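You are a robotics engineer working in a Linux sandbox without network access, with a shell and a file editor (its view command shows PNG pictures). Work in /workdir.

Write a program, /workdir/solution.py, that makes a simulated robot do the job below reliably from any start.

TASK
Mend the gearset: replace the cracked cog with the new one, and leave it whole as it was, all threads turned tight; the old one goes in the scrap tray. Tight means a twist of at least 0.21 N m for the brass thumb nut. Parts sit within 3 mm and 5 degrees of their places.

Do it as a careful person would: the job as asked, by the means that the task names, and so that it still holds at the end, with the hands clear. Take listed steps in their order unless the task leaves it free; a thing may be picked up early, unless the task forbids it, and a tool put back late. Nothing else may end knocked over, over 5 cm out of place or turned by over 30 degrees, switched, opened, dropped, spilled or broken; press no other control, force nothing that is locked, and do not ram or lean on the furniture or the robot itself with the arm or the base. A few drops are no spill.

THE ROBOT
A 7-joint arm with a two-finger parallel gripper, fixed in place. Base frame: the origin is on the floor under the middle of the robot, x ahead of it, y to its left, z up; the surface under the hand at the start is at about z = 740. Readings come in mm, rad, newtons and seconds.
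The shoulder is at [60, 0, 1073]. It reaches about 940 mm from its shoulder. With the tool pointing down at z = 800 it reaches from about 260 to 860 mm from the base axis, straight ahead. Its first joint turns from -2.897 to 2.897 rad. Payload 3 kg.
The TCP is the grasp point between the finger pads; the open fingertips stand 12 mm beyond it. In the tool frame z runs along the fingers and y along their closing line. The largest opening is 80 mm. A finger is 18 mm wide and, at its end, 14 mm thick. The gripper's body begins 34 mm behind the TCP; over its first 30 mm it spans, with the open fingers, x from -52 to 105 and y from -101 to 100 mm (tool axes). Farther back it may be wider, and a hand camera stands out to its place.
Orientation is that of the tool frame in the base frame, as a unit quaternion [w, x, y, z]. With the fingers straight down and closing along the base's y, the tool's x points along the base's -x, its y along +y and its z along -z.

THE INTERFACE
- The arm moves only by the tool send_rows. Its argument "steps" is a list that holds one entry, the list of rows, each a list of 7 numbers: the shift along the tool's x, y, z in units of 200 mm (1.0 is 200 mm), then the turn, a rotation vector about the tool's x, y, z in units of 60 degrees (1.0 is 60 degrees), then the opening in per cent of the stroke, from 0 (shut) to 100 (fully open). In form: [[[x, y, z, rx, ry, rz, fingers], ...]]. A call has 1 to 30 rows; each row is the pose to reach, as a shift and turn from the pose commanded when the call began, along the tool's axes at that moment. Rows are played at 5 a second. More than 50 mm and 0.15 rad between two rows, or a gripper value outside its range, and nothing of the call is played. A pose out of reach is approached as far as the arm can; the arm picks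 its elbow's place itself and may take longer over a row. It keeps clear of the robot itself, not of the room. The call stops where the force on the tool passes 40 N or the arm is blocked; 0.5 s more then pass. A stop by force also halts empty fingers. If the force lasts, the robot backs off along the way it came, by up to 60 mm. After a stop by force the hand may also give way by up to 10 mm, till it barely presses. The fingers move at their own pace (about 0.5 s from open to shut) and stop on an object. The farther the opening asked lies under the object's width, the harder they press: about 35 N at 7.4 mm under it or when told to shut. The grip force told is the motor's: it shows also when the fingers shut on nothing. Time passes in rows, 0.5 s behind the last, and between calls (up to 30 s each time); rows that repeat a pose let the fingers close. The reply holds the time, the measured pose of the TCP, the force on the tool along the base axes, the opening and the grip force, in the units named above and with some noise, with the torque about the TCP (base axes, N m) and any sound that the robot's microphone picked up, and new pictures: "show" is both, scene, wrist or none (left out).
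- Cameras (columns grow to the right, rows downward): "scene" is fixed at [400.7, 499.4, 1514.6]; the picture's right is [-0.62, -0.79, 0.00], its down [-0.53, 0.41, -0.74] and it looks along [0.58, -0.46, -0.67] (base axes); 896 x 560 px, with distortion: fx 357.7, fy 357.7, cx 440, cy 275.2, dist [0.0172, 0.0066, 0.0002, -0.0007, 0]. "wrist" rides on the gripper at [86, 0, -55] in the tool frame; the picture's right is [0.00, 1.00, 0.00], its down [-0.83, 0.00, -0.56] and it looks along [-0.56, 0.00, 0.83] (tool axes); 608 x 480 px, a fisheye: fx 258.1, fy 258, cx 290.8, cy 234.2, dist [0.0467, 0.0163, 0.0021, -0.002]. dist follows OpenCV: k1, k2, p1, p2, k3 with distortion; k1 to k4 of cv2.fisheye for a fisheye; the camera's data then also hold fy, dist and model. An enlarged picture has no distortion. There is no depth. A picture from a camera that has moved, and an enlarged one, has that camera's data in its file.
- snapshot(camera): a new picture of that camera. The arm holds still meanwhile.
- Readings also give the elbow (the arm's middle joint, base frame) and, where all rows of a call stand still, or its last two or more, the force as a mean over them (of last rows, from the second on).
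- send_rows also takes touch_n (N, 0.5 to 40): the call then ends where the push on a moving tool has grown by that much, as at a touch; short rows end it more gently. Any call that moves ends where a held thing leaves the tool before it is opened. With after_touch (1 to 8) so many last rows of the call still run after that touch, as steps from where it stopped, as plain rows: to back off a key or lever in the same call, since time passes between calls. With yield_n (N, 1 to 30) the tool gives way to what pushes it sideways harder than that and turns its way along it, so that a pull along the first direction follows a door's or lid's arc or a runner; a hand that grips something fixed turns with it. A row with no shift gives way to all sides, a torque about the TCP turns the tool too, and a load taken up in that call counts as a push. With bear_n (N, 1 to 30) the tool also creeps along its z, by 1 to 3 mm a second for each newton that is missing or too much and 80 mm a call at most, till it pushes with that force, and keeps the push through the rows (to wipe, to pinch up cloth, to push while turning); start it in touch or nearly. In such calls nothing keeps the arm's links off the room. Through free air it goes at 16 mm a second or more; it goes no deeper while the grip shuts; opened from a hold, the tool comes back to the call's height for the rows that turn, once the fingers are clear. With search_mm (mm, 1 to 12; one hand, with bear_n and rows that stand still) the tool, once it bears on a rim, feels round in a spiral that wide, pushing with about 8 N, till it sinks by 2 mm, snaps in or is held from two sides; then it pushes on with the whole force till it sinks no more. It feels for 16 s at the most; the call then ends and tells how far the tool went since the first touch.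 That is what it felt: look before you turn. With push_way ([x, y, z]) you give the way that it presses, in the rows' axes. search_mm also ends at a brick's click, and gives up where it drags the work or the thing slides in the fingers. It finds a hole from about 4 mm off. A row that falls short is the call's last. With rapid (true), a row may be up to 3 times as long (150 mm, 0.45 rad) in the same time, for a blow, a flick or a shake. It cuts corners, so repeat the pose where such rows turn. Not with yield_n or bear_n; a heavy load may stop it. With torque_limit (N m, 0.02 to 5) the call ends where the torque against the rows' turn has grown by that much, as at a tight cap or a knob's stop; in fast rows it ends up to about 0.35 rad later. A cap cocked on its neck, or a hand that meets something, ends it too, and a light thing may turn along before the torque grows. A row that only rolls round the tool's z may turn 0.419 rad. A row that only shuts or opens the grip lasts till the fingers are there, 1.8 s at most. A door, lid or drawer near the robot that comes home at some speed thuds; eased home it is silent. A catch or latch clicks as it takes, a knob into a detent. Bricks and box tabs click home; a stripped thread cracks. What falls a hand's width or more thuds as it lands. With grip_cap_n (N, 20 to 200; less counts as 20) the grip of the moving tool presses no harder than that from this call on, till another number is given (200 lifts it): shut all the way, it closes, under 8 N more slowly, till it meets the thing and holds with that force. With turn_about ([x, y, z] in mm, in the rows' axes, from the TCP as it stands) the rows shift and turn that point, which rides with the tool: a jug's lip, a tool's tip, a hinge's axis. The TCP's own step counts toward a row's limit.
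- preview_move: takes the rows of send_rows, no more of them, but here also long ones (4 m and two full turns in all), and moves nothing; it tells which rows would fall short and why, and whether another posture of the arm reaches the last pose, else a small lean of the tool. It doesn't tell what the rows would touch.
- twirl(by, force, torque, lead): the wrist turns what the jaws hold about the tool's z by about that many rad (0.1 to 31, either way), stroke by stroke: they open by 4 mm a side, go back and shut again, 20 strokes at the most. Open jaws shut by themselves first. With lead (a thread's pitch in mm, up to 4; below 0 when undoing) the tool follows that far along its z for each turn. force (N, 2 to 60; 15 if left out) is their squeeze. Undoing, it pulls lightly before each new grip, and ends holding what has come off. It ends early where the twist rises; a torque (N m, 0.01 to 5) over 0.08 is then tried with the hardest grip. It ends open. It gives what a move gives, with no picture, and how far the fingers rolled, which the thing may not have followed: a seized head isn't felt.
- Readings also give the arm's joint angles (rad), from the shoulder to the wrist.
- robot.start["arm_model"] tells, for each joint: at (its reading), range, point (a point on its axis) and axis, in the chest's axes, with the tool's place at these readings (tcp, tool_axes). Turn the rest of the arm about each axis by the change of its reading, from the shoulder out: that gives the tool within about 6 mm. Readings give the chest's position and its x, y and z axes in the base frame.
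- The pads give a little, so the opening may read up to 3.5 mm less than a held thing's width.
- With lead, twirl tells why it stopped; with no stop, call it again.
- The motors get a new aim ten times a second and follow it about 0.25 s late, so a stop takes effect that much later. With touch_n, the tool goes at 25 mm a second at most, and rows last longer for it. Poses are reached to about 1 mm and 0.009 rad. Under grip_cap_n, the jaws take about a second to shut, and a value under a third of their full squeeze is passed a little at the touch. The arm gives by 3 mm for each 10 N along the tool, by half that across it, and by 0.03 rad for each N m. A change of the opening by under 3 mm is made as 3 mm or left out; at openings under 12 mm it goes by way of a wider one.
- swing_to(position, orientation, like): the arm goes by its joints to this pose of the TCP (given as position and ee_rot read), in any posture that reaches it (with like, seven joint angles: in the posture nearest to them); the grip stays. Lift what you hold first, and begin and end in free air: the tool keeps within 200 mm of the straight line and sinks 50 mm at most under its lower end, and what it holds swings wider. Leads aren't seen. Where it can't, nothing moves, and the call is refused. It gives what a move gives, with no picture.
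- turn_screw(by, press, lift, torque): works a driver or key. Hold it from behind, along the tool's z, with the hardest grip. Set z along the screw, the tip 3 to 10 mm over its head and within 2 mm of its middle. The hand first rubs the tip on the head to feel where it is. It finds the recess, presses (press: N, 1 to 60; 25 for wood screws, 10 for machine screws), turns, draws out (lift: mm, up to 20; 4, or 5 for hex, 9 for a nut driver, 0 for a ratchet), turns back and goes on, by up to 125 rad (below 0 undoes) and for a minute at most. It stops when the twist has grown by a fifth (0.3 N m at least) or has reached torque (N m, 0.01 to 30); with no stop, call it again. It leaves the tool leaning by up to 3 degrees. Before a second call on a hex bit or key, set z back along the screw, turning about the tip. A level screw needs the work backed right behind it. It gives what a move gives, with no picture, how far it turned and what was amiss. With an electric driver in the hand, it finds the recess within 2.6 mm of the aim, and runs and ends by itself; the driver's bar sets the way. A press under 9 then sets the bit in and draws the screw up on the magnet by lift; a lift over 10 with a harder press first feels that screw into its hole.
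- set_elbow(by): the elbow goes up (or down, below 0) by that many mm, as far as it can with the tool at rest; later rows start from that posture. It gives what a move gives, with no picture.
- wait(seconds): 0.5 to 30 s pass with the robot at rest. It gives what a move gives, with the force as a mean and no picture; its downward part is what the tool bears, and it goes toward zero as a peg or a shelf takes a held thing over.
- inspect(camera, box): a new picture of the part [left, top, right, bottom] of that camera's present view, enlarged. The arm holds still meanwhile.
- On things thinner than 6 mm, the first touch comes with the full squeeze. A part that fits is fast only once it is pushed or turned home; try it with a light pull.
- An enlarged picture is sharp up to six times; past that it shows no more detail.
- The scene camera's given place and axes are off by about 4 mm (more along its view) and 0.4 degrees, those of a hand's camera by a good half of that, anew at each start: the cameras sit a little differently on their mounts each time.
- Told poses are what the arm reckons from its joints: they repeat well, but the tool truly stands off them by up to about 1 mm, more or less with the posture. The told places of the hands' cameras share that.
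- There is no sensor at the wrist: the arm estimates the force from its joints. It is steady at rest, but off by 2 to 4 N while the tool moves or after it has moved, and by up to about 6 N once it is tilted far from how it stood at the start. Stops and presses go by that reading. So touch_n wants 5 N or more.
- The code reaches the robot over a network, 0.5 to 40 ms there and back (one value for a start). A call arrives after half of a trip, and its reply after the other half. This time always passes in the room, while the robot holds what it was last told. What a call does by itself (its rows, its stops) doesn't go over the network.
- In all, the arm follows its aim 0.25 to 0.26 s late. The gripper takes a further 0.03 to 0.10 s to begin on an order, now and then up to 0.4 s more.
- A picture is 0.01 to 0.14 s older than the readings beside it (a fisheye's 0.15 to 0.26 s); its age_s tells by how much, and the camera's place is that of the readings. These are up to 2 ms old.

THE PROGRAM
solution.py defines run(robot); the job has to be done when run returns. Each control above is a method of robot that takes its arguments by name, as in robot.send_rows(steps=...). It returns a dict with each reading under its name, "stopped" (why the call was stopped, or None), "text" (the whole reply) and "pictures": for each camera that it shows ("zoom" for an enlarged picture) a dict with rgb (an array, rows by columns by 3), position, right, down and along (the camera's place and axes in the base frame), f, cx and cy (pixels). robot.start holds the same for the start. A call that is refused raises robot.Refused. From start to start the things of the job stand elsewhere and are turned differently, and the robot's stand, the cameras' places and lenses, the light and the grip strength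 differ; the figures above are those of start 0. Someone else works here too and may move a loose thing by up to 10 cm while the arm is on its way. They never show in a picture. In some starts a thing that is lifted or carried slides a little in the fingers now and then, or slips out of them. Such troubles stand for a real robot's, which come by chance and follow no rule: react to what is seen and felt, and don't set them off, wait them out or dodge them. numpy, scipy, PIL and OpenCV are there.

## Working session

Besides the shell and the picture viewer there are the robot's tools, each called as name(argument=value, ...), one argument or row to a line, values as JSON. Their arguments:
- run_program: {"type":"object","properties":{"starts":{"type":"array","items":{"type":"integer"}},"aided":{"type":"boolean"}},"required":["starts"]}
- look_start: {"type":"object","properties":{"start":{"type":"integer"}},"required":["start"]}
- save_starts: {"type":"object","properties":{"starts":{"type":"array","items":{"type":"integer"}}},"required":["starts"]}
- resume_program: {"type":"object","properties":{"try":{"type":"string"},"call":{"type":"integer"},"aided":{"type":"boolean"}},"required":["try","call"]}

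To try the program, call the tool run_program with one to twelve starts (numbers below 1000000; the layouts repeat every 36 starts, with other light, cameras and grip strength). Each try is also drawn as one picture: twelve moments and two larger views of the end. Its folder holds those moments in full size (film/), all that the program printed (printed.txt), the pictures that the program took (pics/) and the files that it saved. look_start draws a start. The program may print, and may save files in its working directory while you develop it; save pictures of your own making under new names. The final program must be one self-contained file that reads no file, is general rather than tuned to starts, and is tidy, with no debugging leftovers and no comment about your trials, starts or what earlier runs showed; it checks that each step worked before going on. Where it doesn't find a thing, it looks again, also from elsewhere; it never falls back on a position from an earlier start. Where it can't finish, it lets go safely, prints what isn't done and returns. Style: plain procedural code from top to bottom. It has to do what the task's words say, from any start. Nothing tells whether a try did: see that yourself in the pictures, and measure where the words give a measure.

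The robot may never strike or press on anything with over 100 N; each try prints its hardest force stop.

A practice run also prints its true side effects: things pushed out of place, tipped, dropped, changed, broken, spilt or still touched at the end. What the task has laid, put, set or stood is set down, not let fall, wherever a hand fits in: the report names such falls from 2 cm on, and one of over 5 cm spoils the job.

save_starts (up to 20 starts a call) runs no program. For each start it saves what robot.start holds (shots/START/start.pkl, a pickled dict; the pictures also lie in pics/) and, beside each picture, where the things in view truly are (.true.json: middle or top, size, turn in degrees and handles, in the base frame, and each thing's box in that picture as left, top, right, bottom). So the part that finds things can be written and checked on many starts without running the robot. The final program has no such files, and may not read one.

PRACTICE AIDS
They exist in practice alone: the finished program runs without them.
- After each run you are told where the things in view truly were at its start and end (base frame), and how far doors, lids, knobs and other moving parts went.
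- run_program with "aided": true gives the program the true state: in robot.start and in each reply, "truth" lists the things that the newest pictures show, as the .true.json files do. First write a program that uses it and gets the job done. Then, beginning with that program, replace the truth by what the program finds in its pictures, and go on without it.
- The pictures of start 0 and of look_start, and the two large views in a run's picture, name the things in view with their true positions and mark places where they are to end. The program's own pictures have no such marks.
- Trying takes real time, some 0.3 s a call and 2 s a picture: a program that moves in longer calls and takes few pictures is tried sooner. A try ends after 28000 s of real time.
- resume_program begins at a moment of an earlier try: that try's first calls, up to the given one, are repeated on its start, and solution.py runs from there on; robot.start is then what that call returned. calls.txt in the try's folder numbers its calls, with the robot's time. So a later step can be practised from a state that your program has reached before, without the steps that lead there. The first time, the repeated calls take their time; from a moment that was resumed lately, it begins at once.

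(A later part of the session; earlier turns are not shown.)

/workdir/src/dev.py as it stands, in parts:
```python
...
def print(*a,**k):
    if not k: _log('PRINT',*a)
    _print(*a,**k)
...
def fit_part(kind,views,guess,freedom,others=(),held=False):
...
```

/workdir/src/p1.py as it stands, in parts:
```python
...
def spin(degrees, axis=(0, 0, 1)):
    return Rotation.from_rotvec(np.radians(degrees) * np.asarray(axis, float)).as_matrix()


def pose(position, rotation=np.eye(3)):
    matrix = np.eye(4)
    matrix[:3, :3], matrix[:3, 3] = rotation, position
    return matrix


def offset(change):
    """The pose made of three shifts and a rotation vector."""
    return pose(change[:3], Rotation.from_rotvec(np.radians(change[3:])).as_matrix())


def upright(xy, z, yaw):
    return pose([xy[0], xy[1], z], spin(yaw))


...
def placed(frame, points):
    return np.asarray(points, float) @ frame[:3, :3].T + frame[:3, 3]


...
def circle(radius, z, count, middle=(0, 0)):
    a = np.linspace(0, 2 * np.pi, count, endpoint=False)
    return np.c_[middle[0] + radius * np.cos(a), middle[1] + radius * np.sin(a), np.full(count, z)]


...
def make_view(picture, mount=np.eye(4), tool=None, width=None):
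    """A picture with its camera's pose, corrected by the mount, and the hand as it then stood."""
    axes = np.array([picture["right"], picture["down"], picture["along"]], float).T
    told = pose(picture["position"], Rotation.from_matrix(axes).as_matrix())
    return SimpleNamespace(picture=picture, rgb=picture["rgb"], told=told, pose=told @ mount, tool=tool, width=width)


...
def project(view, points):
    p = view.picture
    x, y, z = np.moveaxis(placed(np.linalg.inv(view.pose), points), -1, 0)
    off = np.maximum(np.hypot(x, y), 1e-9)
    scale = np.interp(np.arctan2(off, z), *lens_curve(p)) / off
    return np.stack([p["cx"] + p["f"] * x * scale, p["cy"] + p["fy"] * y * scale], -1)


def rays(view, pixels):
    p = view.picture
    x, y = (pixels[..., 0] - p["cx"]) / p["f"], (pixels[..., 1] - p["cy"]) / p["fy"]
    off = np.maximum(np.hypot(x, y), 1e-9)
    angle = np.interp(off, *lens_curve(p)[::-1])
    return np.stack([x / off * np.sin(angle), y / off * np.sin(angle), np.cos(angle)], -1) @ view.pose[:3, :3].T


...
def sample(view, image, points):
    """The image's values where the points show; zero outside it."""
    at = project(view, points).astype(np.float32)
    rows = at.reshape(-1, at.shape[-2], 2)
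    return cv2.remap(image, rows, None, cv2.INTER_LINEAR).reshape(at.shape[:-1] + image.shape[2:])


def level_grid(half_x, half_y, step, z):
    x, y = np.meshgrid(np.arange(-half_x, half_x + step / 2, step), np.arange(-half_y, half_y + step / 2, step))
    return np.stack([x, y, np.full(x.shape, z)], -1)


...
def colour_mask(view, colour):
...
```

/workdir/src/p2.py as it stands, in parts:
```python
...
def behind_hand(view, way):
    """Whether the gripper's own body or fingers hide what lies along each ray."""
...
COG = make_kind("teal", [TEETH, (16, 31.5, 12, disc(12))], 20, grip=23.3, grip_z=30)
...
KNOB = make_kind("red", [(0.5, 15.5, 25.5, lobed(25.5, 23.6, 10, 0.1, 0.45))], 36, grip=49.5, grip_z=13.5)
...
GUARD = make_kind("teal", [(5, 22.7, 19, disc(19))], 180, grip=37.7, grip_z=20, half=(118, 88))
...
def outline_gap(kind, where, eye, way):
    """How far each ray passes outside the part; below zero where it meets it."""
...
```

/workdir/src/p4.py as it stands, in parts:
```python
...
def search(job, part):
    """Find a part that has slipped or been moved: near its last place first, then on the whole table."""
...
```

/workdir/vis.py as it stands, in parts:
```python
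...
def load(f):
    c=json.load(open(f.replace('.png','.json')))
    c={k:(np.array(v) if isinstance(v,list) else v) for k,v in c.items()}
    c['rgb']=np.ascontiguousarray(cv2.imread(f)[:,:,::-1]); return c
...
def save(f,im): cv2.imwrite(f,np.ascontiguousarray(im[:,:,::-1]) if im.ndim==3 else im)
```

```bash
cd /workdir; cat > tmp/h.py <<'EOF'
import sys,glob,json,pickle,time,warnings,re; sys.path.insert(0,'/workdir')
import vis
from vis import load,gtruth,save
for f in sorted(glob.glob('/workdir/src/p[0-9].py')): exec(compile(open(f).read(),f,'exec'))
np.set_printoptions(precision=2,suppress=True,linewidth=200)
DS=(0,1,3,5,8,10,13,16,17,21,22,27)
def wr(s): return sorted(glob.glob(f'/workdir/runs/012_start{s}/pics/*_wrist.png'))
def things(s):
    out={}
    for c in ('scene','wrist'):
        for t in json.load(open(f'/workdir/shots/{s%36}/pics/000_{c}.true.json'))['things']:
            if 'centre' in t: out[(t['name'],tuple(t['centre']))]=t
    return list(out.values())
CAMT=pose([86,0,-55],np.array([[0,1,0],[-0.829,0,-0.559],[-0.559,0,0.829]]).T)
def mv(f,mount=np.eye(4),width=80):
    v=make_view(load(f),mount); v.tool=v.told@np.linalg.inv(CAMT); v.width=width; return v
def runviews(d):
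    """{log call number: view} of a dev run"""
    L=open(f'/workdir/runs/{d}/log.txt').read().split('\n'); fs=sorted(glob.glob(f'/workdir/runs/{d}/pics/*_wrist.png'),key=lambda f:int(f.split('/')[-1].split('_')[0]))[1:]
    mount=np.eye(4)
    for l in L:
        if l.startswith('    cal'):
            g=re.findall(r'\[([^\]]*)\]',l); mount=offset(np.r_[[float(x) for x in g[1].split()],[float(x) for x in g[2].split(',')]])
    out={}; w=80; k=0
    for l in L:
        m=re.search(r' w([\d.]+)',l)
        if l.startswith('#') and m: w=float(m.group(1))
        if l.startswith('#') and l.split()[1]=='snapshot' and k<len(fs):
            out[int(l.split()[0][1:])]=(fs[k],mount,w); k+=1
    return lambda n: mv(*out[n]),out
def overlay(kind,v,where,size=300,plain=False):
    H,W=v.rgb.shape[:2]; c=project(v,placed(where,[0,0,kind.height/2])); d=np.linalg.norm(where[:3,3]-v.pose[:3,3]); r=(np.hypot(kind.radius,kind.height/2)+12)/d*v.picture['f']*1.1
    uv=np.stack(np.meshgrid(np.linspace(c[0]-r,c[0]+r,size),np.linspace(c[1]-r,c[1]+r,size)),-1)
    im=cv2.remap(v.rgb,uv.astype(np.float32),None,cv2.INTER_CUBIC); way=rays(v,uv)
    if plain: return im
    g=(outline_gap(kind,where,v.pose[:3,3],way.reshape(-1,3))<0).reshape(size,size).astype(np.uint8)
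    m=cv2.remap(colour_mask(v,kind.colour).astype(np.uint8),uv.astype(np.float32),None,cv2.INTER_NEAREST)
    k=np.ones((2,2),np.uint8)
    im[cv2.morphologyEx(m,cv2.MORPH_GRADIENT,k)>0]=(255,255,0)
    im[cv2.morphologyEx(behind_hand(v,way).astype(np.uint8),cv2.MORPH_GRADIENT,k)>0]=(0,255,0)
    im[cv2.morphologyEx(g,cv2.MORPH_GRADIENT,k)>0]=(0,0,255)
    return im
def tile(ims,cols):
    ims=ims+[ims[0]*0]*(-len(ims)%cols); return np.vstack([np.hstack(ims[i:i+cols]) for i in range(0,len(ims),cols)])
EOF
cat > tmp/t1.py <<'EOF'
exec(open('/workdir/tmp/h.py').read())
V,idx=runviews('014_start0')
def ih(x,y,z,yaw): return pose([x,y,z],spin(yaw)@np.diag([1,-1,-1.]))
ims=[]
for n,k,p in ((28,KNOB,ih(0,0,13.5,-143.5)),(31,KNOB,ih(0,0,13.5,-143.5)),(247,KNOB,ih(0,0,13.5,-143.5)),(100,COG,ih(0,0,30,-17)),(103,COG,ih(0,0,30,-17)),(121,COG,ih(0,0,30,-30))):
    v=V(n); print(n,idx[n][0],v.width); ims.append(overlay(k,v,v.tool@p,450))
save('/workdir/tmp/o.png',tile(ims,3))
EOF
python3 tmp/t1.py; cat runs/014_start0/pics/034_wrist.json; sed -n '24,45p;113,160p' runs/014_start0/log.txt | cut -c1-220
```

```text
28 /workdir/runs/014_start0/pics/034_wrist.png 50.5
31 /workdir/runs/014_start0/pics/038_wrist.png 50.5
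247 /workdir/runs/014_start0/pics/275_wrist.png 49.3
100 /workdir/runs/014_start0/pics/118_wrist.png 22.9
103 /workdir/runs/014_start0/pics/121_wrist.png 22.9
121 /workdir/runs/014_start0/pics/140_wrist.png 23.2
{"position": [586.5, 163.0, 882.9], "right": [0.8109, 0.5851, 0.001], "down": [0.4854, -0.6737, 0.5573], "along": [0.3267, -0.4514, -0.8303], "f": 258.1, "cx": 290.8, "cy": 234.2, "fy": 258.0, "dist": [0.0467, 0.0163, 0.0021, -0.002], "model": "fisheye", "age_s": 0.158}    fit TRAY x4 [ 642.6 -260.6  740.3] tip [0. 0.] yaw-73.4 a=0.95 1.0s err[   7.6 -251.6  -47.7] dyaw16.6 tilt0
    fit COG x4 [439.  137.2 736.4] tip [0. 0.] yaw-90.0 a=0.79 0.9s err[-1.   0.2 -3.6] dyaw1.0 tilt0
#22 t40 travel>go 8  [636.2  95.1 878.6  -0.1  -0.1 -54.1] F [-0.1 -0.6  1. ] Mz-0.08 w66.1 
#23 t41 settle>go 2  [635.6  94.4 853.3  -0.1  -0.1 -54.1] F [ 1.   0.1 -2.4] Mz0.03 w66.1 
#24 t42 settle>go 2  [636.3  94.9 853.6   0.2   0.2 -54.3] F [ 1.1  0.  -1. ] Mz0.05 w66.1 
#25 t43 settle>go 2  [635.6  94.5 853.5  -0.   -0.3 -54.1] F [ 0.5  0.4 -1.6] Mz-0.08 w66.1 
#26 t45 reach_for>lower 7 {'touch_n': 7} [636.   94.3 828.4   0.2   0.2 -54.1] F [ 0.9 -1.1 -0.1] Mz-0.07 w66.1 
#27 t46 hold>set_fingers 1  [636.   94.3 828.4   0.2   0.2 -54.1] F [ 0.7 -1.2 -0.1] Mz-0.05 w50.5 
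#28 snapshot
    fit KNOB/held x1 [-2.9  0.2 21.3] tip [-7.5  0.3] yaw-143.5 a=0.88 0.5s err[ 3.4 -3.7 -8. ] dyaw-0.6 tilt0
#29 t48 take>lift 4  [635.9  94.1 852.2   0.2   0.3 -54.1] F [-1.6  0.1 -1.9] Mz-0.15 w50.5  heard: pop
#30 t52 travel>go 15  [452.3 -40.9 789.1   0.1   0.1 -54.1] F [ 0.   0.3 -1.2] Mz0.04 w50.5 
#31 snapshot
    fit KNOB/held x1 [-0.8 -0.5 20.5] tip [-11.1   1.1] yaw-142.1 a=0.85 0.5s err[ 1.4 -3.  -6.5] dyaw-2.1 tilt0
#32 t55 stand>lower 12 {'touch_n': 6} [452.9 -41.4 754.3  -1.7  -2.2 -53.2] F [ 2.3 -0.9  0.3] Mz0.00 w50.5 stopped in row 11: the force on the tool changed by as much as was asked; the commanded po
#33 t56 let_go>set_fingers 1  [452.9 -41.5 754.2  -1.8  -2.  -53.2] F [ 2.2 -0.8  0.5] Mz0.00 w63.5 
#34 t57 let_go>go 3  [452.2 -42.5 805.1  -1.6  -2.3 -53. ] F [ 2.   0.1 -1.7] Mz-0.03 w63.5 
#35 snapshot
    fit KNOB x1 [453.2 -41.  740. ] tip [0. 0.] yaw-89.9 a=0.96 0.5s err[1.2 0.  0. ] dyaw0.1 tilt0
#36 t60 travel>go 12  [636.1 199.1 858.9  -0.   -0.1 -50.1] F [ 0.8 -0.6  0. ] Mz0.09 w44.4 
#37 t61 settle>go 2  [635.9 198.9 834.8  -0.   -0.1 -50.1] F [-0.7 -1.   0.9] Mz0.03 w44.4 
#38 t62 settle>go 2  [636.5 198.  834.8  -0.   -0.1 -50.1] F [0.3 0.3 0.4] Mz-0.01 w44.4 
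    fit COG x1 [658.1 133.7 754. ] tip [0. 0.] yaw-89.8 a=0.94 0.7s err[1.1 0.7 0. ] dyaw-9.8 tilt0
#94 t506 travel>go 9  [591.4  95.  833.4   0.2   0.2 160. ] F [-1.4  0.9 -1.2] Mz-0.05 w39.7 
#95 t507 settle>go 2  [591.8  94.  808.6  -0.1  -0.1 160.5] F [-1.3  0.5  1.1] Mz-0.01 w39.7 
#96 t508 settle>go 2  [592.5  94.7 809.6  -0.1  -0.1 160. ] F [-0.9 -0.5  0.3] Mz-0.12 w39.7 
#97 t509 settle>go 2  [592.6  94.6 809.6   0.2   0.4 160. ] F [-1.  -0.7 -0.5] Mz-0.12 w39.7 
#98 t511 reach_for>lower 7 {'touch_n': 7} [592.   94.5 783.3   0.2  -0.3 160.1] F [-0.2  0.1  0. ] Mz0.07 w39.7 
#99 t512 hold>set_fingers 1  [592.   94.5 783.3   0.2  -0.4 160.1] F [ 0.  -0.1  0.1] Mz0.07 w22.9 
#100 snapshot
    fit COG/held x1 [-10.4   3.6  37.2] tip [-1.6 -0.1] yaw-17.1 a=0.70 0.6s err[-10.3  -0.1  -8. ] dyaw-0.8 tilt0
#101 t515 take>lift 9  [591.7  94.4 833.2   0.2  -0.3 160.1] F [ 0.4 -1.4  0.4] Mz-0.16 w22.9 
#102 t520 travel>go 21  [ 643.6 -260.6  825.    -0.8    0.    50.4] F [ 0.2 -1.1  0.4] Mz-0.02 w22.9 
#103 snapshot
    fit COG/held x1 [-4.2 -0.  34.2] tip [-4.7 -0.3] yaw-8.4 a=0.88 0.7s err[ 3.2  2.3 -4.3] dyaw-9.2 tilt1
#104 snapshot
    fit TRAY x1 [ 644.2 -261.7  740. ] tip [0. 0.] yaw-74.0 a=0.98 0.2s err[ 3.2 -0.7  0. ] dyaw-1.0 tilt0
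#105 t525 stand>lower 17 {'touch_n': 6} [ 644.3 -256.2  773.5    1.9   -1.6   57. ] F [ 1.2 -0.3  0.6] Mz-0.01 w22.9 stopped in row 16: the force on the tool changed by as much as was asked; the commanded po
#106 t526 let_go>set_fingers 1  [ 644.2 -256.2  773.5    1.9   -1.6   57. ] F [ 1.4 -0.3  0.1] Mz-0.02 w37.7 
#107 t527 let_go>go 3  [ 643.2 -256.6  823.7    2.2   -1.3   57.5] F [-0.2 -0.5  0.8] Mz0.01 w37.7 
#108 snapshot
    fit COG x1 [ 646.3 -256.1  744. ] tip [0. 0.] yaw-130.5 a=0.73 0.7s err[ 1.3 -1.1  0. ] dyaw-4.5 tilt0
#109 t531 travel>go 15  [440.9 138.3 819.2  -0.1  -0.5  59.7] F [ 0.2 -0.8  1.3] Mz-0.03 w37.7 
#110 snapshot
    fit COG x1 [440.4 136.7 740. ] tip [0. 0.] yaw-100.7 a=0.90 0.7s err[ 0.4 -0.3  0. ] dyaw-9.7 tilt0
#111 t533 travel>go 5  [439.8 135.7 819.3   0.3  -0.   49.3] F [ 0.2 -0.3  0.8] Mz0.01 w37.7 
#112 snapshot
    fit COG x1 [440.9 136.7 740. ] tip [0. 0.] yaw-102.0 a=0.84 0.7s err[ 0.9 -0.3  0. ] dyaw9.0 tilt0
#113 t535 settle>go 2  [441.  137.4 795.   -0.3   0.4  48.4] F [ 0.3  0.7 -0.2] Mz0.05 w37.7 
#114 t536 settle>go 2  [440.4 136.6 795.    0.3  -0.   47.9] F [-0.1  0.   0.3] Mz-0.01 w37.7 
#115 t537 settle>go 2  [441.1 135.9 794.8   0.3  -0.   47.9] F [-0.4  0.2 -0.2] Mz-0.01 w37.7 
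#116 t539 reach_for>lower 7 {'touch_n': 7} [440.9 137.2 770.7  -0.5   0.   48.1] F [-0.7 -0.2 -0.3] Mz-0.09 w37.7 
#117 t540 hold>set_fingers 1  [440.9 137.1 770.9  -0.5   0.   48.1] F [-0.6  0.   0.3] Mz-0.09 w23.2 
#118 snapshot
    fit COG/held x1 [-3.2 -0.7 37. ] tip [-3.1 -0.4] yaw-30.0 a=0.89 0.7s err[ 4.3  2.4 -6.2] dyaw9.1 tilt0
#119 t542 take>lift 4  [440.9 137.4 790.4  -0.5  -0.1  48. ] F [-0.3 -1.5  0.5] Mz-0.13 w23.2 
#120 t546 travel>go 21  [592.   94.4 830.4   0.4  -0.5 160. ] F [-1.1 -0.5  1.2] Mz0.01 w23.2 
#121 snapshot
    fit COG/held x1 [-0.4  0.9 32.3] tip [-1.9 -0.1] yaw-31.9 a=0.93 0.7s err[-1.  -0.9 -1.9] dyaw-9.1 tilt1
#122 t548 settle>go 2  [588.5  97.2 815.2  -0.5  -1.6 158.4] F [ 1.1 -0.7  0.2] Mz0.02 w23.2 
#123 t549 settle>go 2  [588.9  97.9 815.1  -0.5  -1.6 158.4] F [ 1.4 -0.8 -0.3] Mz-0.01 w23.2 
#124 t550 settle>go 2  [589.9  97.3 815.   -0.1  -1.3 158. ] F [ 0.5 -0.5  0.7] Mz-0.04 w23.2 
#125 t553 bring_to>lower 10 {'touch_n': 7} [590.4  95.2 784.4  -0.7  -1.7 158.3] F [ 1.2 -2.5  0. ] Mz0.03 w23.2 stopped in row 10: the force on the tool changed by as much as was asked; the commanded po
#126 t557 put_on>work_down 20 {'bear_n': 8} [590.2  95.8 783.2  -0.6  -1.9 158. ] F [ 0.2 -5.   6.9] Mz0.01 w23.2 
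#127 t558 work_down>lower 2 {'touch_n': 8} [590.   95.7 782.9  -0.6  -1.9 158.1] F [ 0.3 -2.2 -0.5] Mz0.01 w23.2 stopped in row 2: the force on the tool changed by as much as was asked; the commanded pos
#128 snapshot
    fit COG/held x1 [-5.8  2.9 32.9] tip [-0.9 -0.2] yaw-36.3 a=0.83 0.7s err[-7.1  0.1 -4.2] dyaw-4.6 tilt0
#129 t560 let_go>set_fingers 1  [588.3  97.3 782.9  -0.6  -1.9 158.1] F [-0.3 -0.4 -1.2] Mz-0.09 w37.1 
#130 t561 let_go>go 3  [588.7  97.2 832.8  -0.6  -1.9 158.1] F [-0.5  1.3 -0.4] Mz-0.17 w37.1 
#131 t566 travel>go 19  [635.5 382.3 810.1   0.1   0.3  49.2] F [ 0.3 -0.5  1. ] Mz0.10 w53.1 
```

View /workdir/tmp/o.png

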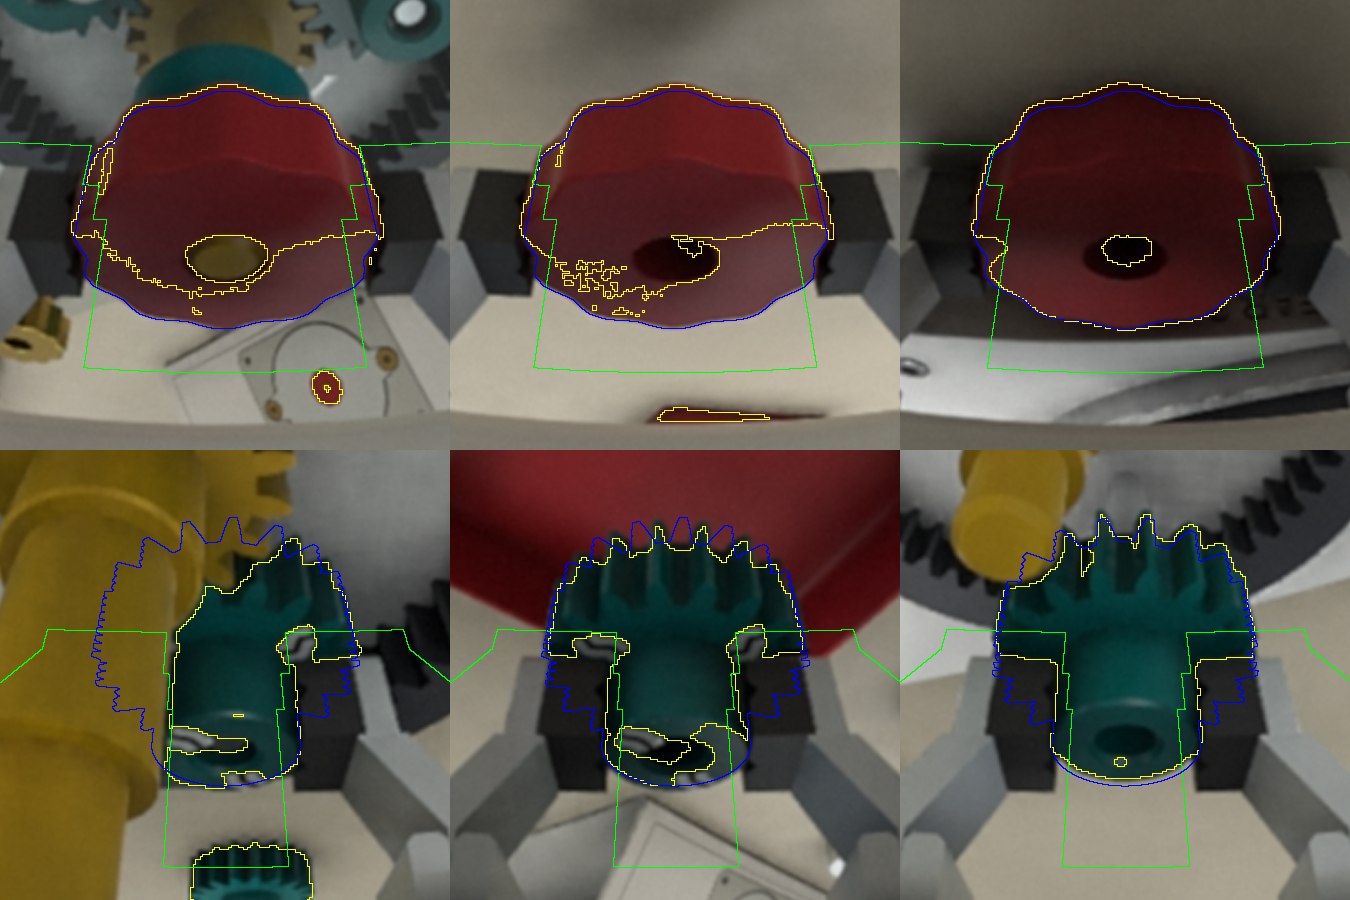

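```bash
cd /workdir; sed -n '90,108p;184,206p;218,236p;309,340p' runs/014_start0/log.txt | cut -c1-200; cat > tmp/t2.py <<'EOF'
exec(open('/workdir/tmp/h.py').read())
V,idx=runviews('014_start0')
ims=[]
for n,p in ((90,upright((636.2,382.3),740,-91)),(132,upright((636,382.3),740,-91)),(134,upright((636,382.3),740,-91)),(153,None)):
    v=V(n)
    if p is None: p=v.tool@pose([-0.9,-0.6,21.3],spin(-92)@np.diag([1,-1,-1.]))
    g=placed(p,level_grid(135,110,0.5,2.5)); im=sample(v,v.rgb,g).astype(np.float32)
    m=np.median(im[im.sum(2)>0],0); im=np.clip((im/m-1)*400+128,0,255).astype(np.uint8)
    hid=behind_hand(v,g-v.pose[:3,3]); im[cv2.morphologyEx(hid.astype(np.uint8),cv2.MORPH_GRADIENT,np.ones((2,2),np.uint8))>0]=(0,255,0)
    for s in (-104,104): cv2.drawMarker(im,(int((135+s)*2),220),(255,0,0),0,8)
    ims+= [cv2.resize(v.rgb,(558,441)),im]
save('/workdir/tmp/o.png',np.vstack([np.hstack(ims[i:i+2]) for i in range(0,8,2)]))
EOF
python3 tmp/t2.py
```

```text
#77 t476 travel>go 10  [637.   94.5 860.    0.1   0.3  -0.2] F [ 1.1 -0.4 -1.4] Mz-0.06 w53.9 
#78 t477 settle>go 2  [635.7  94.2 834.9   0.2  -0.3  -0.1] F [1.4 0.8 1.5] Mz0.09 w53.9 
#79 t478 settle>go 2  [636.5  94.7 835.1  -0.2   0.   -0.1] F [0.3 1.  0.6] Mz0.09 w53.9 
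#80 t479 settle>go 2  [635.8  93.9 835.2  -0.2   0.   -0.1] F [0.  1.1 0.7] Mz0.07 w53.9 
#81 t481 reach_for>lower 7 {'touch_n': 7} [636.3  95.  809.6   0.1   0.5   0.5] F [ 1.8 -0.7 -0.4] Mz-0.01 w53.9 
#82 t482 hold>set_fingers 1  [636.1  95.1 809.2   0.3   0.2  -0.1] F [ 1.7 -1.4  0.4] Mz-0.04 w37.7 
#83 snapshot
    fit GUARD/held x1 [ 2.6 -0.5 19. ] tip [-5.7  0.3] yaw-90.1 a=0.76 0.3s err[-0.3 -0.3 -0.4] dyaw1.0 tilt0
#84 t485 take>lift 9  [636.1  95.  859.2   0.3   0.2  -0.1] F [ 0.5 -0.1 -1.3] Mz-0.06 w37.7 
#85 t489 travel>go 18  [635.2 382.2 793.2   0.3   0.2   0.3] F [-0.8 -1.2 -0.7] Mz0.00 w37.7 
#86 snapshot
    fit GUARD/held x1 [ 1.  -0.4 19.4] tip [-2.9  0.3] yaw-90.1 a=0.97 0.3s err[ 0.8 -0.1  0.3] dyaw0.4 tilt0
#87 t492 stand>lower 11 {'touch_n': 6} [636.5 383.1 759.4   0.5   0.2  -0.2] F [-0.7  0.9  0. ] Mz0.00 w37.7 stopped in row 11: the force on the tool changed by as much as was asked; the commanded po
#88 t493 let_go>set_fingers 1  [636.2 382.9 759.4   0.5   0.2  -0.2] F [-0.5  0.8  0.4] Mz-0.04 w51.9 
#89 t494 let_go>go 3  [635.7 382.6 808.9   0.5   0.2  -0.2] F [ 1.7 -2.   1.2] Mz-0.20 w51.9 
#90 snapshot
    fit GUARD x1 [636.4 382.3 740. ] tip [0. 0.] yaw-90.2 a=0.96 0.2s err[ 1.4 -0.7  0.5] dyaw0.8 tilt0
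    ears -90.16 -> -40.87 True
#91 t500 travel>go 22  [575.4 167.1 876.9  -0.1  -0.2 135.1] F [-0.8 -2.   0.7] Mz-0.15 w51.9 
#144 snapshot
    fit GUARD x1 [635.9 382.3 740. ] tip [0. 0.] yaw-93.4 a=0.95 0.3s err[ 0.9 -0.7  0.5] dyaw-2.4 tilt0
    ears -93.42 -> -92.97 True
#145 t585 settle>go 2  [635.6 382.1 785.7   0.1  -0.1  -2.9] F [-0.4 -0.3 -0.1] Mz0.04 w53.1 
#146 t586 settle>go 2  [636.1 382.9 784.2  -0.2   0.2  -2.9] F [-0.9 -0.2  0.6] Mz0.10 w53.1 
#147 t587 settle>go 2  [635.5 382.  785.5   0.1  -0.1  -2.9] F [-0.9 -0.7  1.4] Mz-0.07 w53.1 
#148 t589 reach_for>lower 7 {'touch_n': 7} [636.2 382.5 760.2   0.1  -0.1  -2.9] F [-0.2 -1.1  1. ] Mz-0.16 w53.1 
#149 t590 hold>set_fingers 1  [636.2 382.6 760.1   0.1  -0.1  -2.9] F [ 0.  -0.3  0.2] Mz-0.12 w37.7 
#150 snapshot
    fit GUARD/held x1 [-0.3 -0.5 21.2] tip [-0.8  0.1] yaw-89.9 a=0.97 0.2s err[ 1.7 -0.9 -1.6] dyaw-2.0 tilt0
#151 t592 take>lift 4  [636.3 381.7 779.4   0.1  -0.1  -2.9] F [ 0.8  1.9 -3.4] Mz-0.17 w37.7 
#152 t596 travel>go 18  [635.2  95.6 866.9  -0.1  -0.1  -0.2] F [-0.7 -1.5 -1.9] Mz0.00 w37.7 
#153 snapshot
    fit GUARD/held x1 [-0.9 -0.6 21.3] tip [-0.4  0.1] yaw-89.9 a=0.97 0.2s err[ 2.2 -1.  -1.9] dyaw-2.3 tilt0
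#154 t597 settle>go 2  [636.   94.1 855.   -0.1  -0.1   0.2] F [-0.5 -0.4 -2. ] Mz0.02 w37.7 
#155 t598 settle>go 2  [636.3  94.9 855.5  -0.1  -0.1   0.2] F [-0.9 -0.6 -2.2] Mz-0.02 w37.7 
#156 t599 settle>go 2  [635.9  94.6 855.1   0.6  -0.   -0.3] F [-0.2 -0.5 -2.8] Mz-0.07 w37.7 
#157 t601 bring_to>lower 13 {'touch_n': 7} [636.6  94.5 826.8   0.1  -0.5   0.2] F [ 0.9 -0.4 -1.6] Mz-0.03 w37.7 stopped in row 10: the force on the tool changed by as much as was asked; the commande
#158 t606 put_on>work_down 20 {'bear_n': 8} [637.1  93.9 809.4   0.3  -0.2  -0.8] F [-4.6 -1.4  9.2] Mz-0.52 w37.7 
#159 t606 work_down>lower 1 {'touch_n': 8} [637.1  93.9 809.4   0.3  -0.3  -0.7] F [-5.5 -2.9 15.3] Mz-0.48 w37.7 
#160 t608 let_go>set_fingers 1  [637.1  94.  809.4   0.2  -0.3  -0.7] F [-0.8 -1.3  0.1] Mz0.03 w51.6 
#161 t609 let_go>go 3  [636.4  94.4 852.    0.2  -0.2   0.2] F [-0.2 -0.9  0. ] Mz-0.15 w51.6 
#162 t612 travel>go 10  [479.5 271.6 804.6   0.    0.1  -0.2] F [-0.8 -1.9 -0.1] Mz-0.01 w44.7 
#172 snapshot
    fit NUT/held x1 [ 0.  -0.5 13.6] tip [-3.7 -0. ] yaw-120.2 a=0.95 0.8s err[-0.  -0.9  0.4] dyaw-0.6 tilt0
#173 t625 settle>go 2  [636.5 198.9 822.7   0.4   0.  -29.8] F [-0.4 -0.6 -1.4] Mz0.17 w28.7 
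#174 t626 settle>go 2  [636.5 198.8 822.7   0.4   0.  -29.8] F [-0.4 -0.6 -1.4] Mz0.15 w28.7 
#175 t627 settle>go 2  [635.3 197.7 823.3  -0.1   0.3 -30.3] F [-1.8 -1.6 -0.8] Mz0.02 w28.7 
#176 t628 bring_to>lower 5 {'touch_n': 7} [635.2 198.8 816.3  -0.3   0.1 -29.7] F [-1.6 -1.8  0.4] Mz0.04 w28.7 stopped in row 4: the force on the tool changed by as much as was asked; the commanded p
#177 t688 screw_on>twirl twirl {'force': 30, 'by': 31, 'lead': 1.25, 'torque': 0.35} [ 635.7  199.1  813.3    0.4    0.2 -110.5] F [ 0.1 -1.1  0.1] Mz-0.03 w44.9  fingers rolled: 17.104
#178 t689 settle>go 2  [ 635.7  199.   813.3    0.1   -0.2 -110.5] F [-1.1 -2.2 -1. ] Mz0.06 w41.8 
#179 t690 settle>go 2  [ 636.6  198.1  813.4   -0.2    0.  -110.5] F [-0.4 -1.8 -0.8] Mz0.07 w41.8 
#180 t691 settle>go 2  [ 635.8  198.7  813.4   -0.3    0.1 -110.5] F [ 0.4 -2.2 -0.2] Mz0.04 w41.8 
#181 t751 screw_on>twirl twirl {'force': 30, 'by': 31, 'lead': 1.25, 'torque': 0.35} [ 635.5  198.5  811.1    0.1   -0.1 -110.9] F [-0.6 -1.7 -0.8] Mz-0.02 w44.9  fingers rolled: 15.708
#182 t752 settle>go 2  [ 635.5  198.4  811.1    0.1   -0.1 -110.9] F [-0.6 -1.5 -1.2] Mz-0.17 w41.8 
#183 t753 settle>go 2  [ 636.6  198.6  811.2    0.1   -0.1 -110.9] F [-0.3 -0.8 -2.1] Mz-0.15 w41.8 
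#184 t754 settle>go 2  [ 636.6  198.7  811.3   -0.2    0.1 -111. ] F [ 0.  -0.4 -1.6] Mz-0.15 w41.8 
#185 t788 screw_on>twirl twirl {'force': 30, 'by': 31, 'lead': 1.25, 'torque': 0.35} [635.6 198.7 810.6   0.   -0.   -9.6] F [ 0.4 -1.8  0.7] Mz-0.02 w44.4 the twist at the wrist rose to the torque as
#186 t789 settle>go 2  [635.5 198.6 810.6   0.   -0.   -9.6] F [ 0.4 -1.8  0.7] Mz-0.01 w41.2 
#187 t790 settle>go 2  [636.4 197.9 810.5   0.   -0.   -9.6] F [ 0.3 -0.9  1.1] Mz-0.04 w41.2 
#188 t791 settle>go 2  [636.2 199.3 810.5   0.   -0.   -9.6] F [ 0.5 -1.1  0. ] Mz0.03 w41.2 
#189 t792 screw_on>go 3  [635.8 199.3 860.4   0.   -0.   -9.6] F [-0.4 -0.7 -1.2] Mz0.02 w41.2 
#247 snapshot
    fit KNOB/held x1 [-0.2 -0.4 13.9] tip [ 2.5 -0.3] yaw-72.8 a=0.98 0.5s err[ 1.  -0.7 -0.2] dyaw0.1 tilt0
#248 t1025 take>lift 4  [501.2  39.9 773.7  -0.1   0.3  -2.7] F [0.3 0.4 0.9] Mz0.01 w49.3 
#249 t1028 travel>go 12  [635.9  95.2 858.5  -0.3   0.3  17.7] F [ 0.2 -0.3 -1.8] Mz0.03 w49.3 
#250 snapshot
    fit KNOB/held x1 [ 0.7 -0.5 14.2] tip [ 0.8 -0.4] yaw-72.2 a=0.96 0.5s err[ 0.3 -0.6 -0.7] dyaw-0.1 tilt0
#251 t1029 settle>go 2  [634.8  93.9 849.1  -0.3   0.3  17.7] F [ 1.  -0.2 -1.5] Mz-0.06 w49.3 
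#252 t1030 settle>go 2  [636.3  94.  848.9  -0.3   0.3  17.7] F [ 1.1 -0.7 -1.4] Mz-0.09 w49.3 
#253 t1031 settle>go 2  [635.2  94.6 848.5   0.1   0.1  17.1] F [ 0.9 -0.9 -1.4] Mz-0.08 w49.3 
#254 t1033 bring_to>lower 6 {'touch_n': 7} [636.   94.5 829.6  -0.    0.2  17.9] F [ 0.  -1.8  0.6] Mz0.07 w49.3 stopped in row 6: the force on the tool changed by as much as was asked; the commanded 
#255 t1036 press_on_knob 12 {'bear_n': 24} [636.8  94.9 828.3  -0.1  -0.2  17.8] F [-7.7 -1.9 24.4] Mz-0.02 w49.3  heard: snap
#256 t1037 press_on_knob>go 2  [636.8  94.9 828.3  -0.1  -0.2  17.8] F [-6.9 -1.8 22.2] Mz-0.05 w49.3 
#257 t1038 let_go>set_fingers 1  [636.7  95.  828.2   0.1  -0.3  17.8] F [-0.1 -0.3  1. ] Mz-0.04 w63.5 
#258 t1039 let_go>go 3  [636.6  95.  867.4  -0.1   0.3  17.8] F [-0.5  1.1 -0.2] Mz-0.13 w63.5 
#259 t1040 <module>>go 3  [636.8  95.1 927.3  -0.1   0.5  17.8] F [ 1.7 -1.1  0. ] Mz-0.03 w63.5 
PRINT The gearset is mended and the cracked cog is in the scrap tray.
```

View /workdir/tmp/o.png

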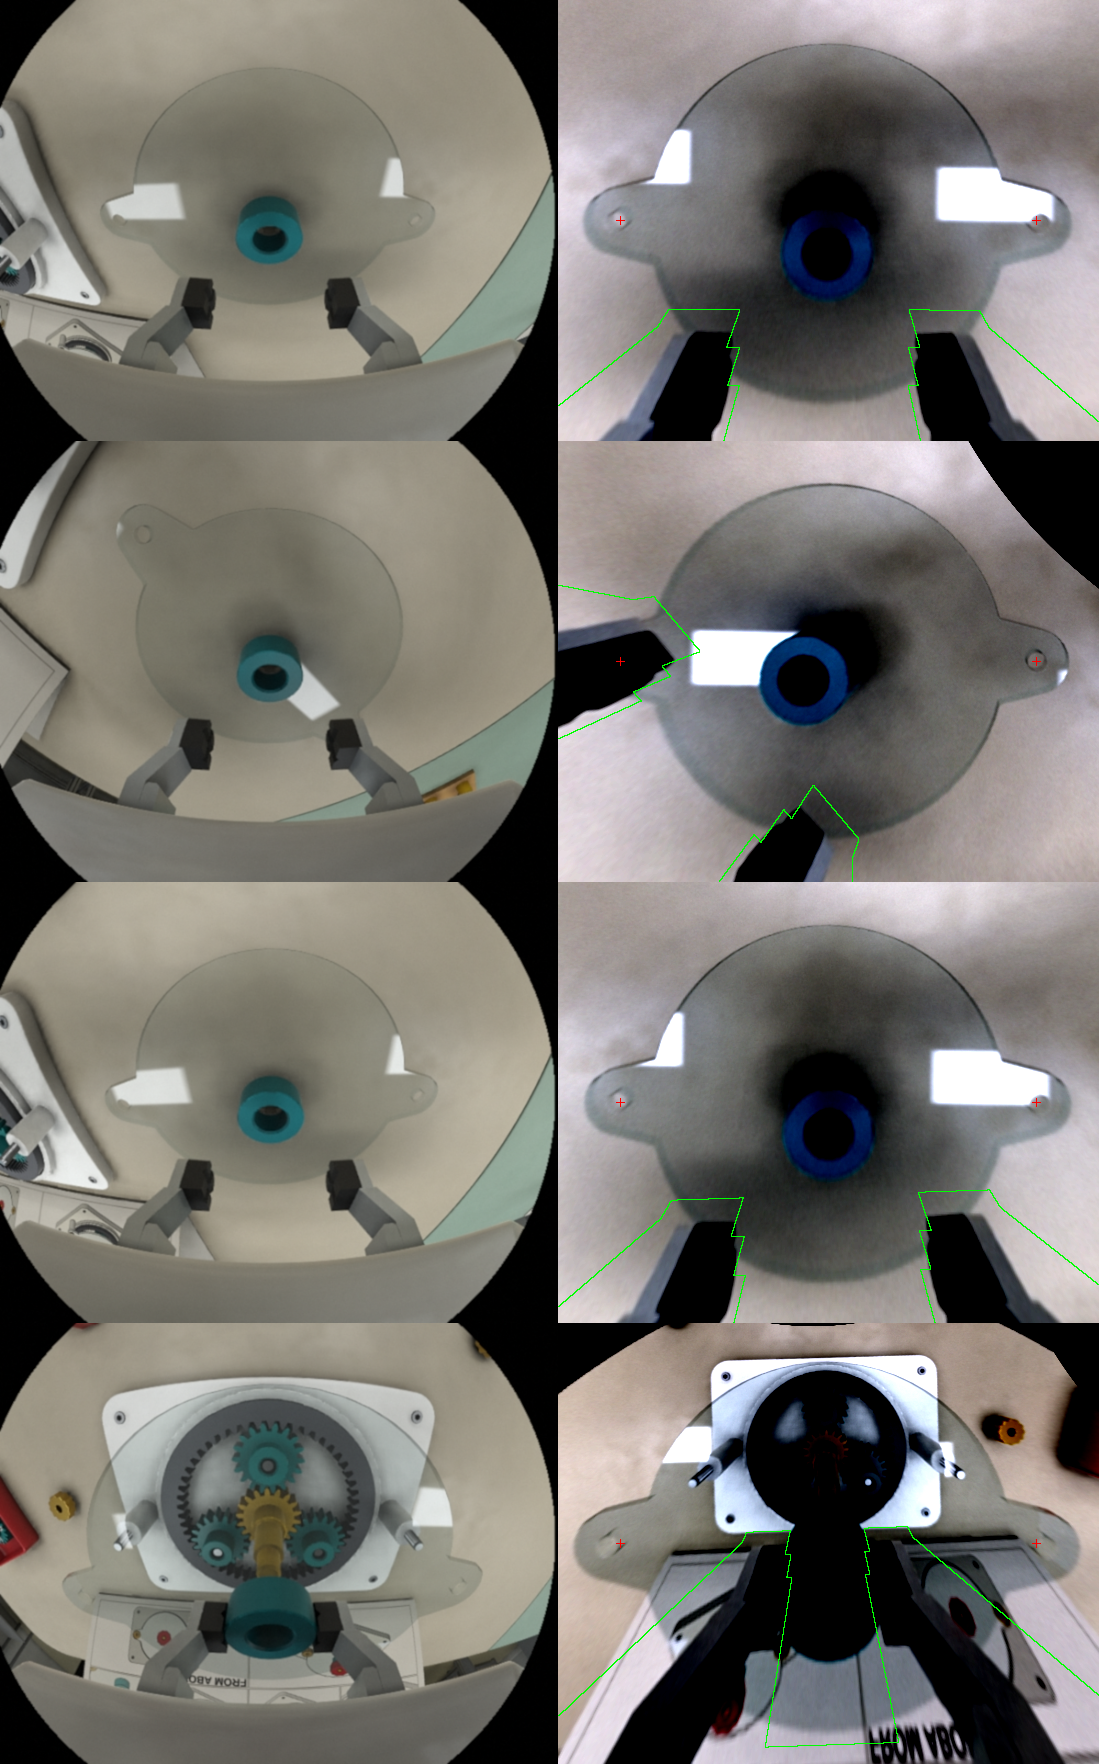

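```bash
cd /workdir; cat > tmp/t2.py <<'EOF'
exec(open('/workdir/tmp/h.py').read())
V,idx=runviews('014_start0')
ims=[]
for n in (90,132,134):
    v=V(n); p=fit_part(GUARD,[v],upright((636,382.3),740,-90.7),[20,20,0,0,0,0])[0]; print(p[:3,3])
    row=[]
    for s in (-104,104):
        g=placed(p,level_grid(35,35,0.14,2.5)+[s,0,0]); im=sample(v,cv2.GaussianBlur(v.rgb.astype(np.float32),(0,0),0.5),g)
        m=np.median(im[im.sum(2)>0],0); im=np.clip((im/m-1)*700+128,0,255).astype(np.uint8)
        k=1/0.14
        for r in (14,17,20): cv2.circle(im,(250,250),int(r*k),(255,0,0) if r==17 else (0,0,255),1)
        cv2.circle(im,(int(250-s*k),250),int(88*k),(255,0,0),1)
        cv2.drawMarker(im,(250,250),(255,0,0),0,8)
        row.append(im)
    ims.append(np.hstack(row))
save('/workdir/tmp/o.png',np.vstack(ims))
EOF
python3 tmp/t2.py; grep -h -A12 '"guard"' shots/0/pics/000_wrist.true.json | head -40 | tr -d '\n ' | cut -c1-600
```

```text
[636.41 382.31 740.  ]
[635.51 381.7  740.  ]
[635.69 382.25 740.  ]
```

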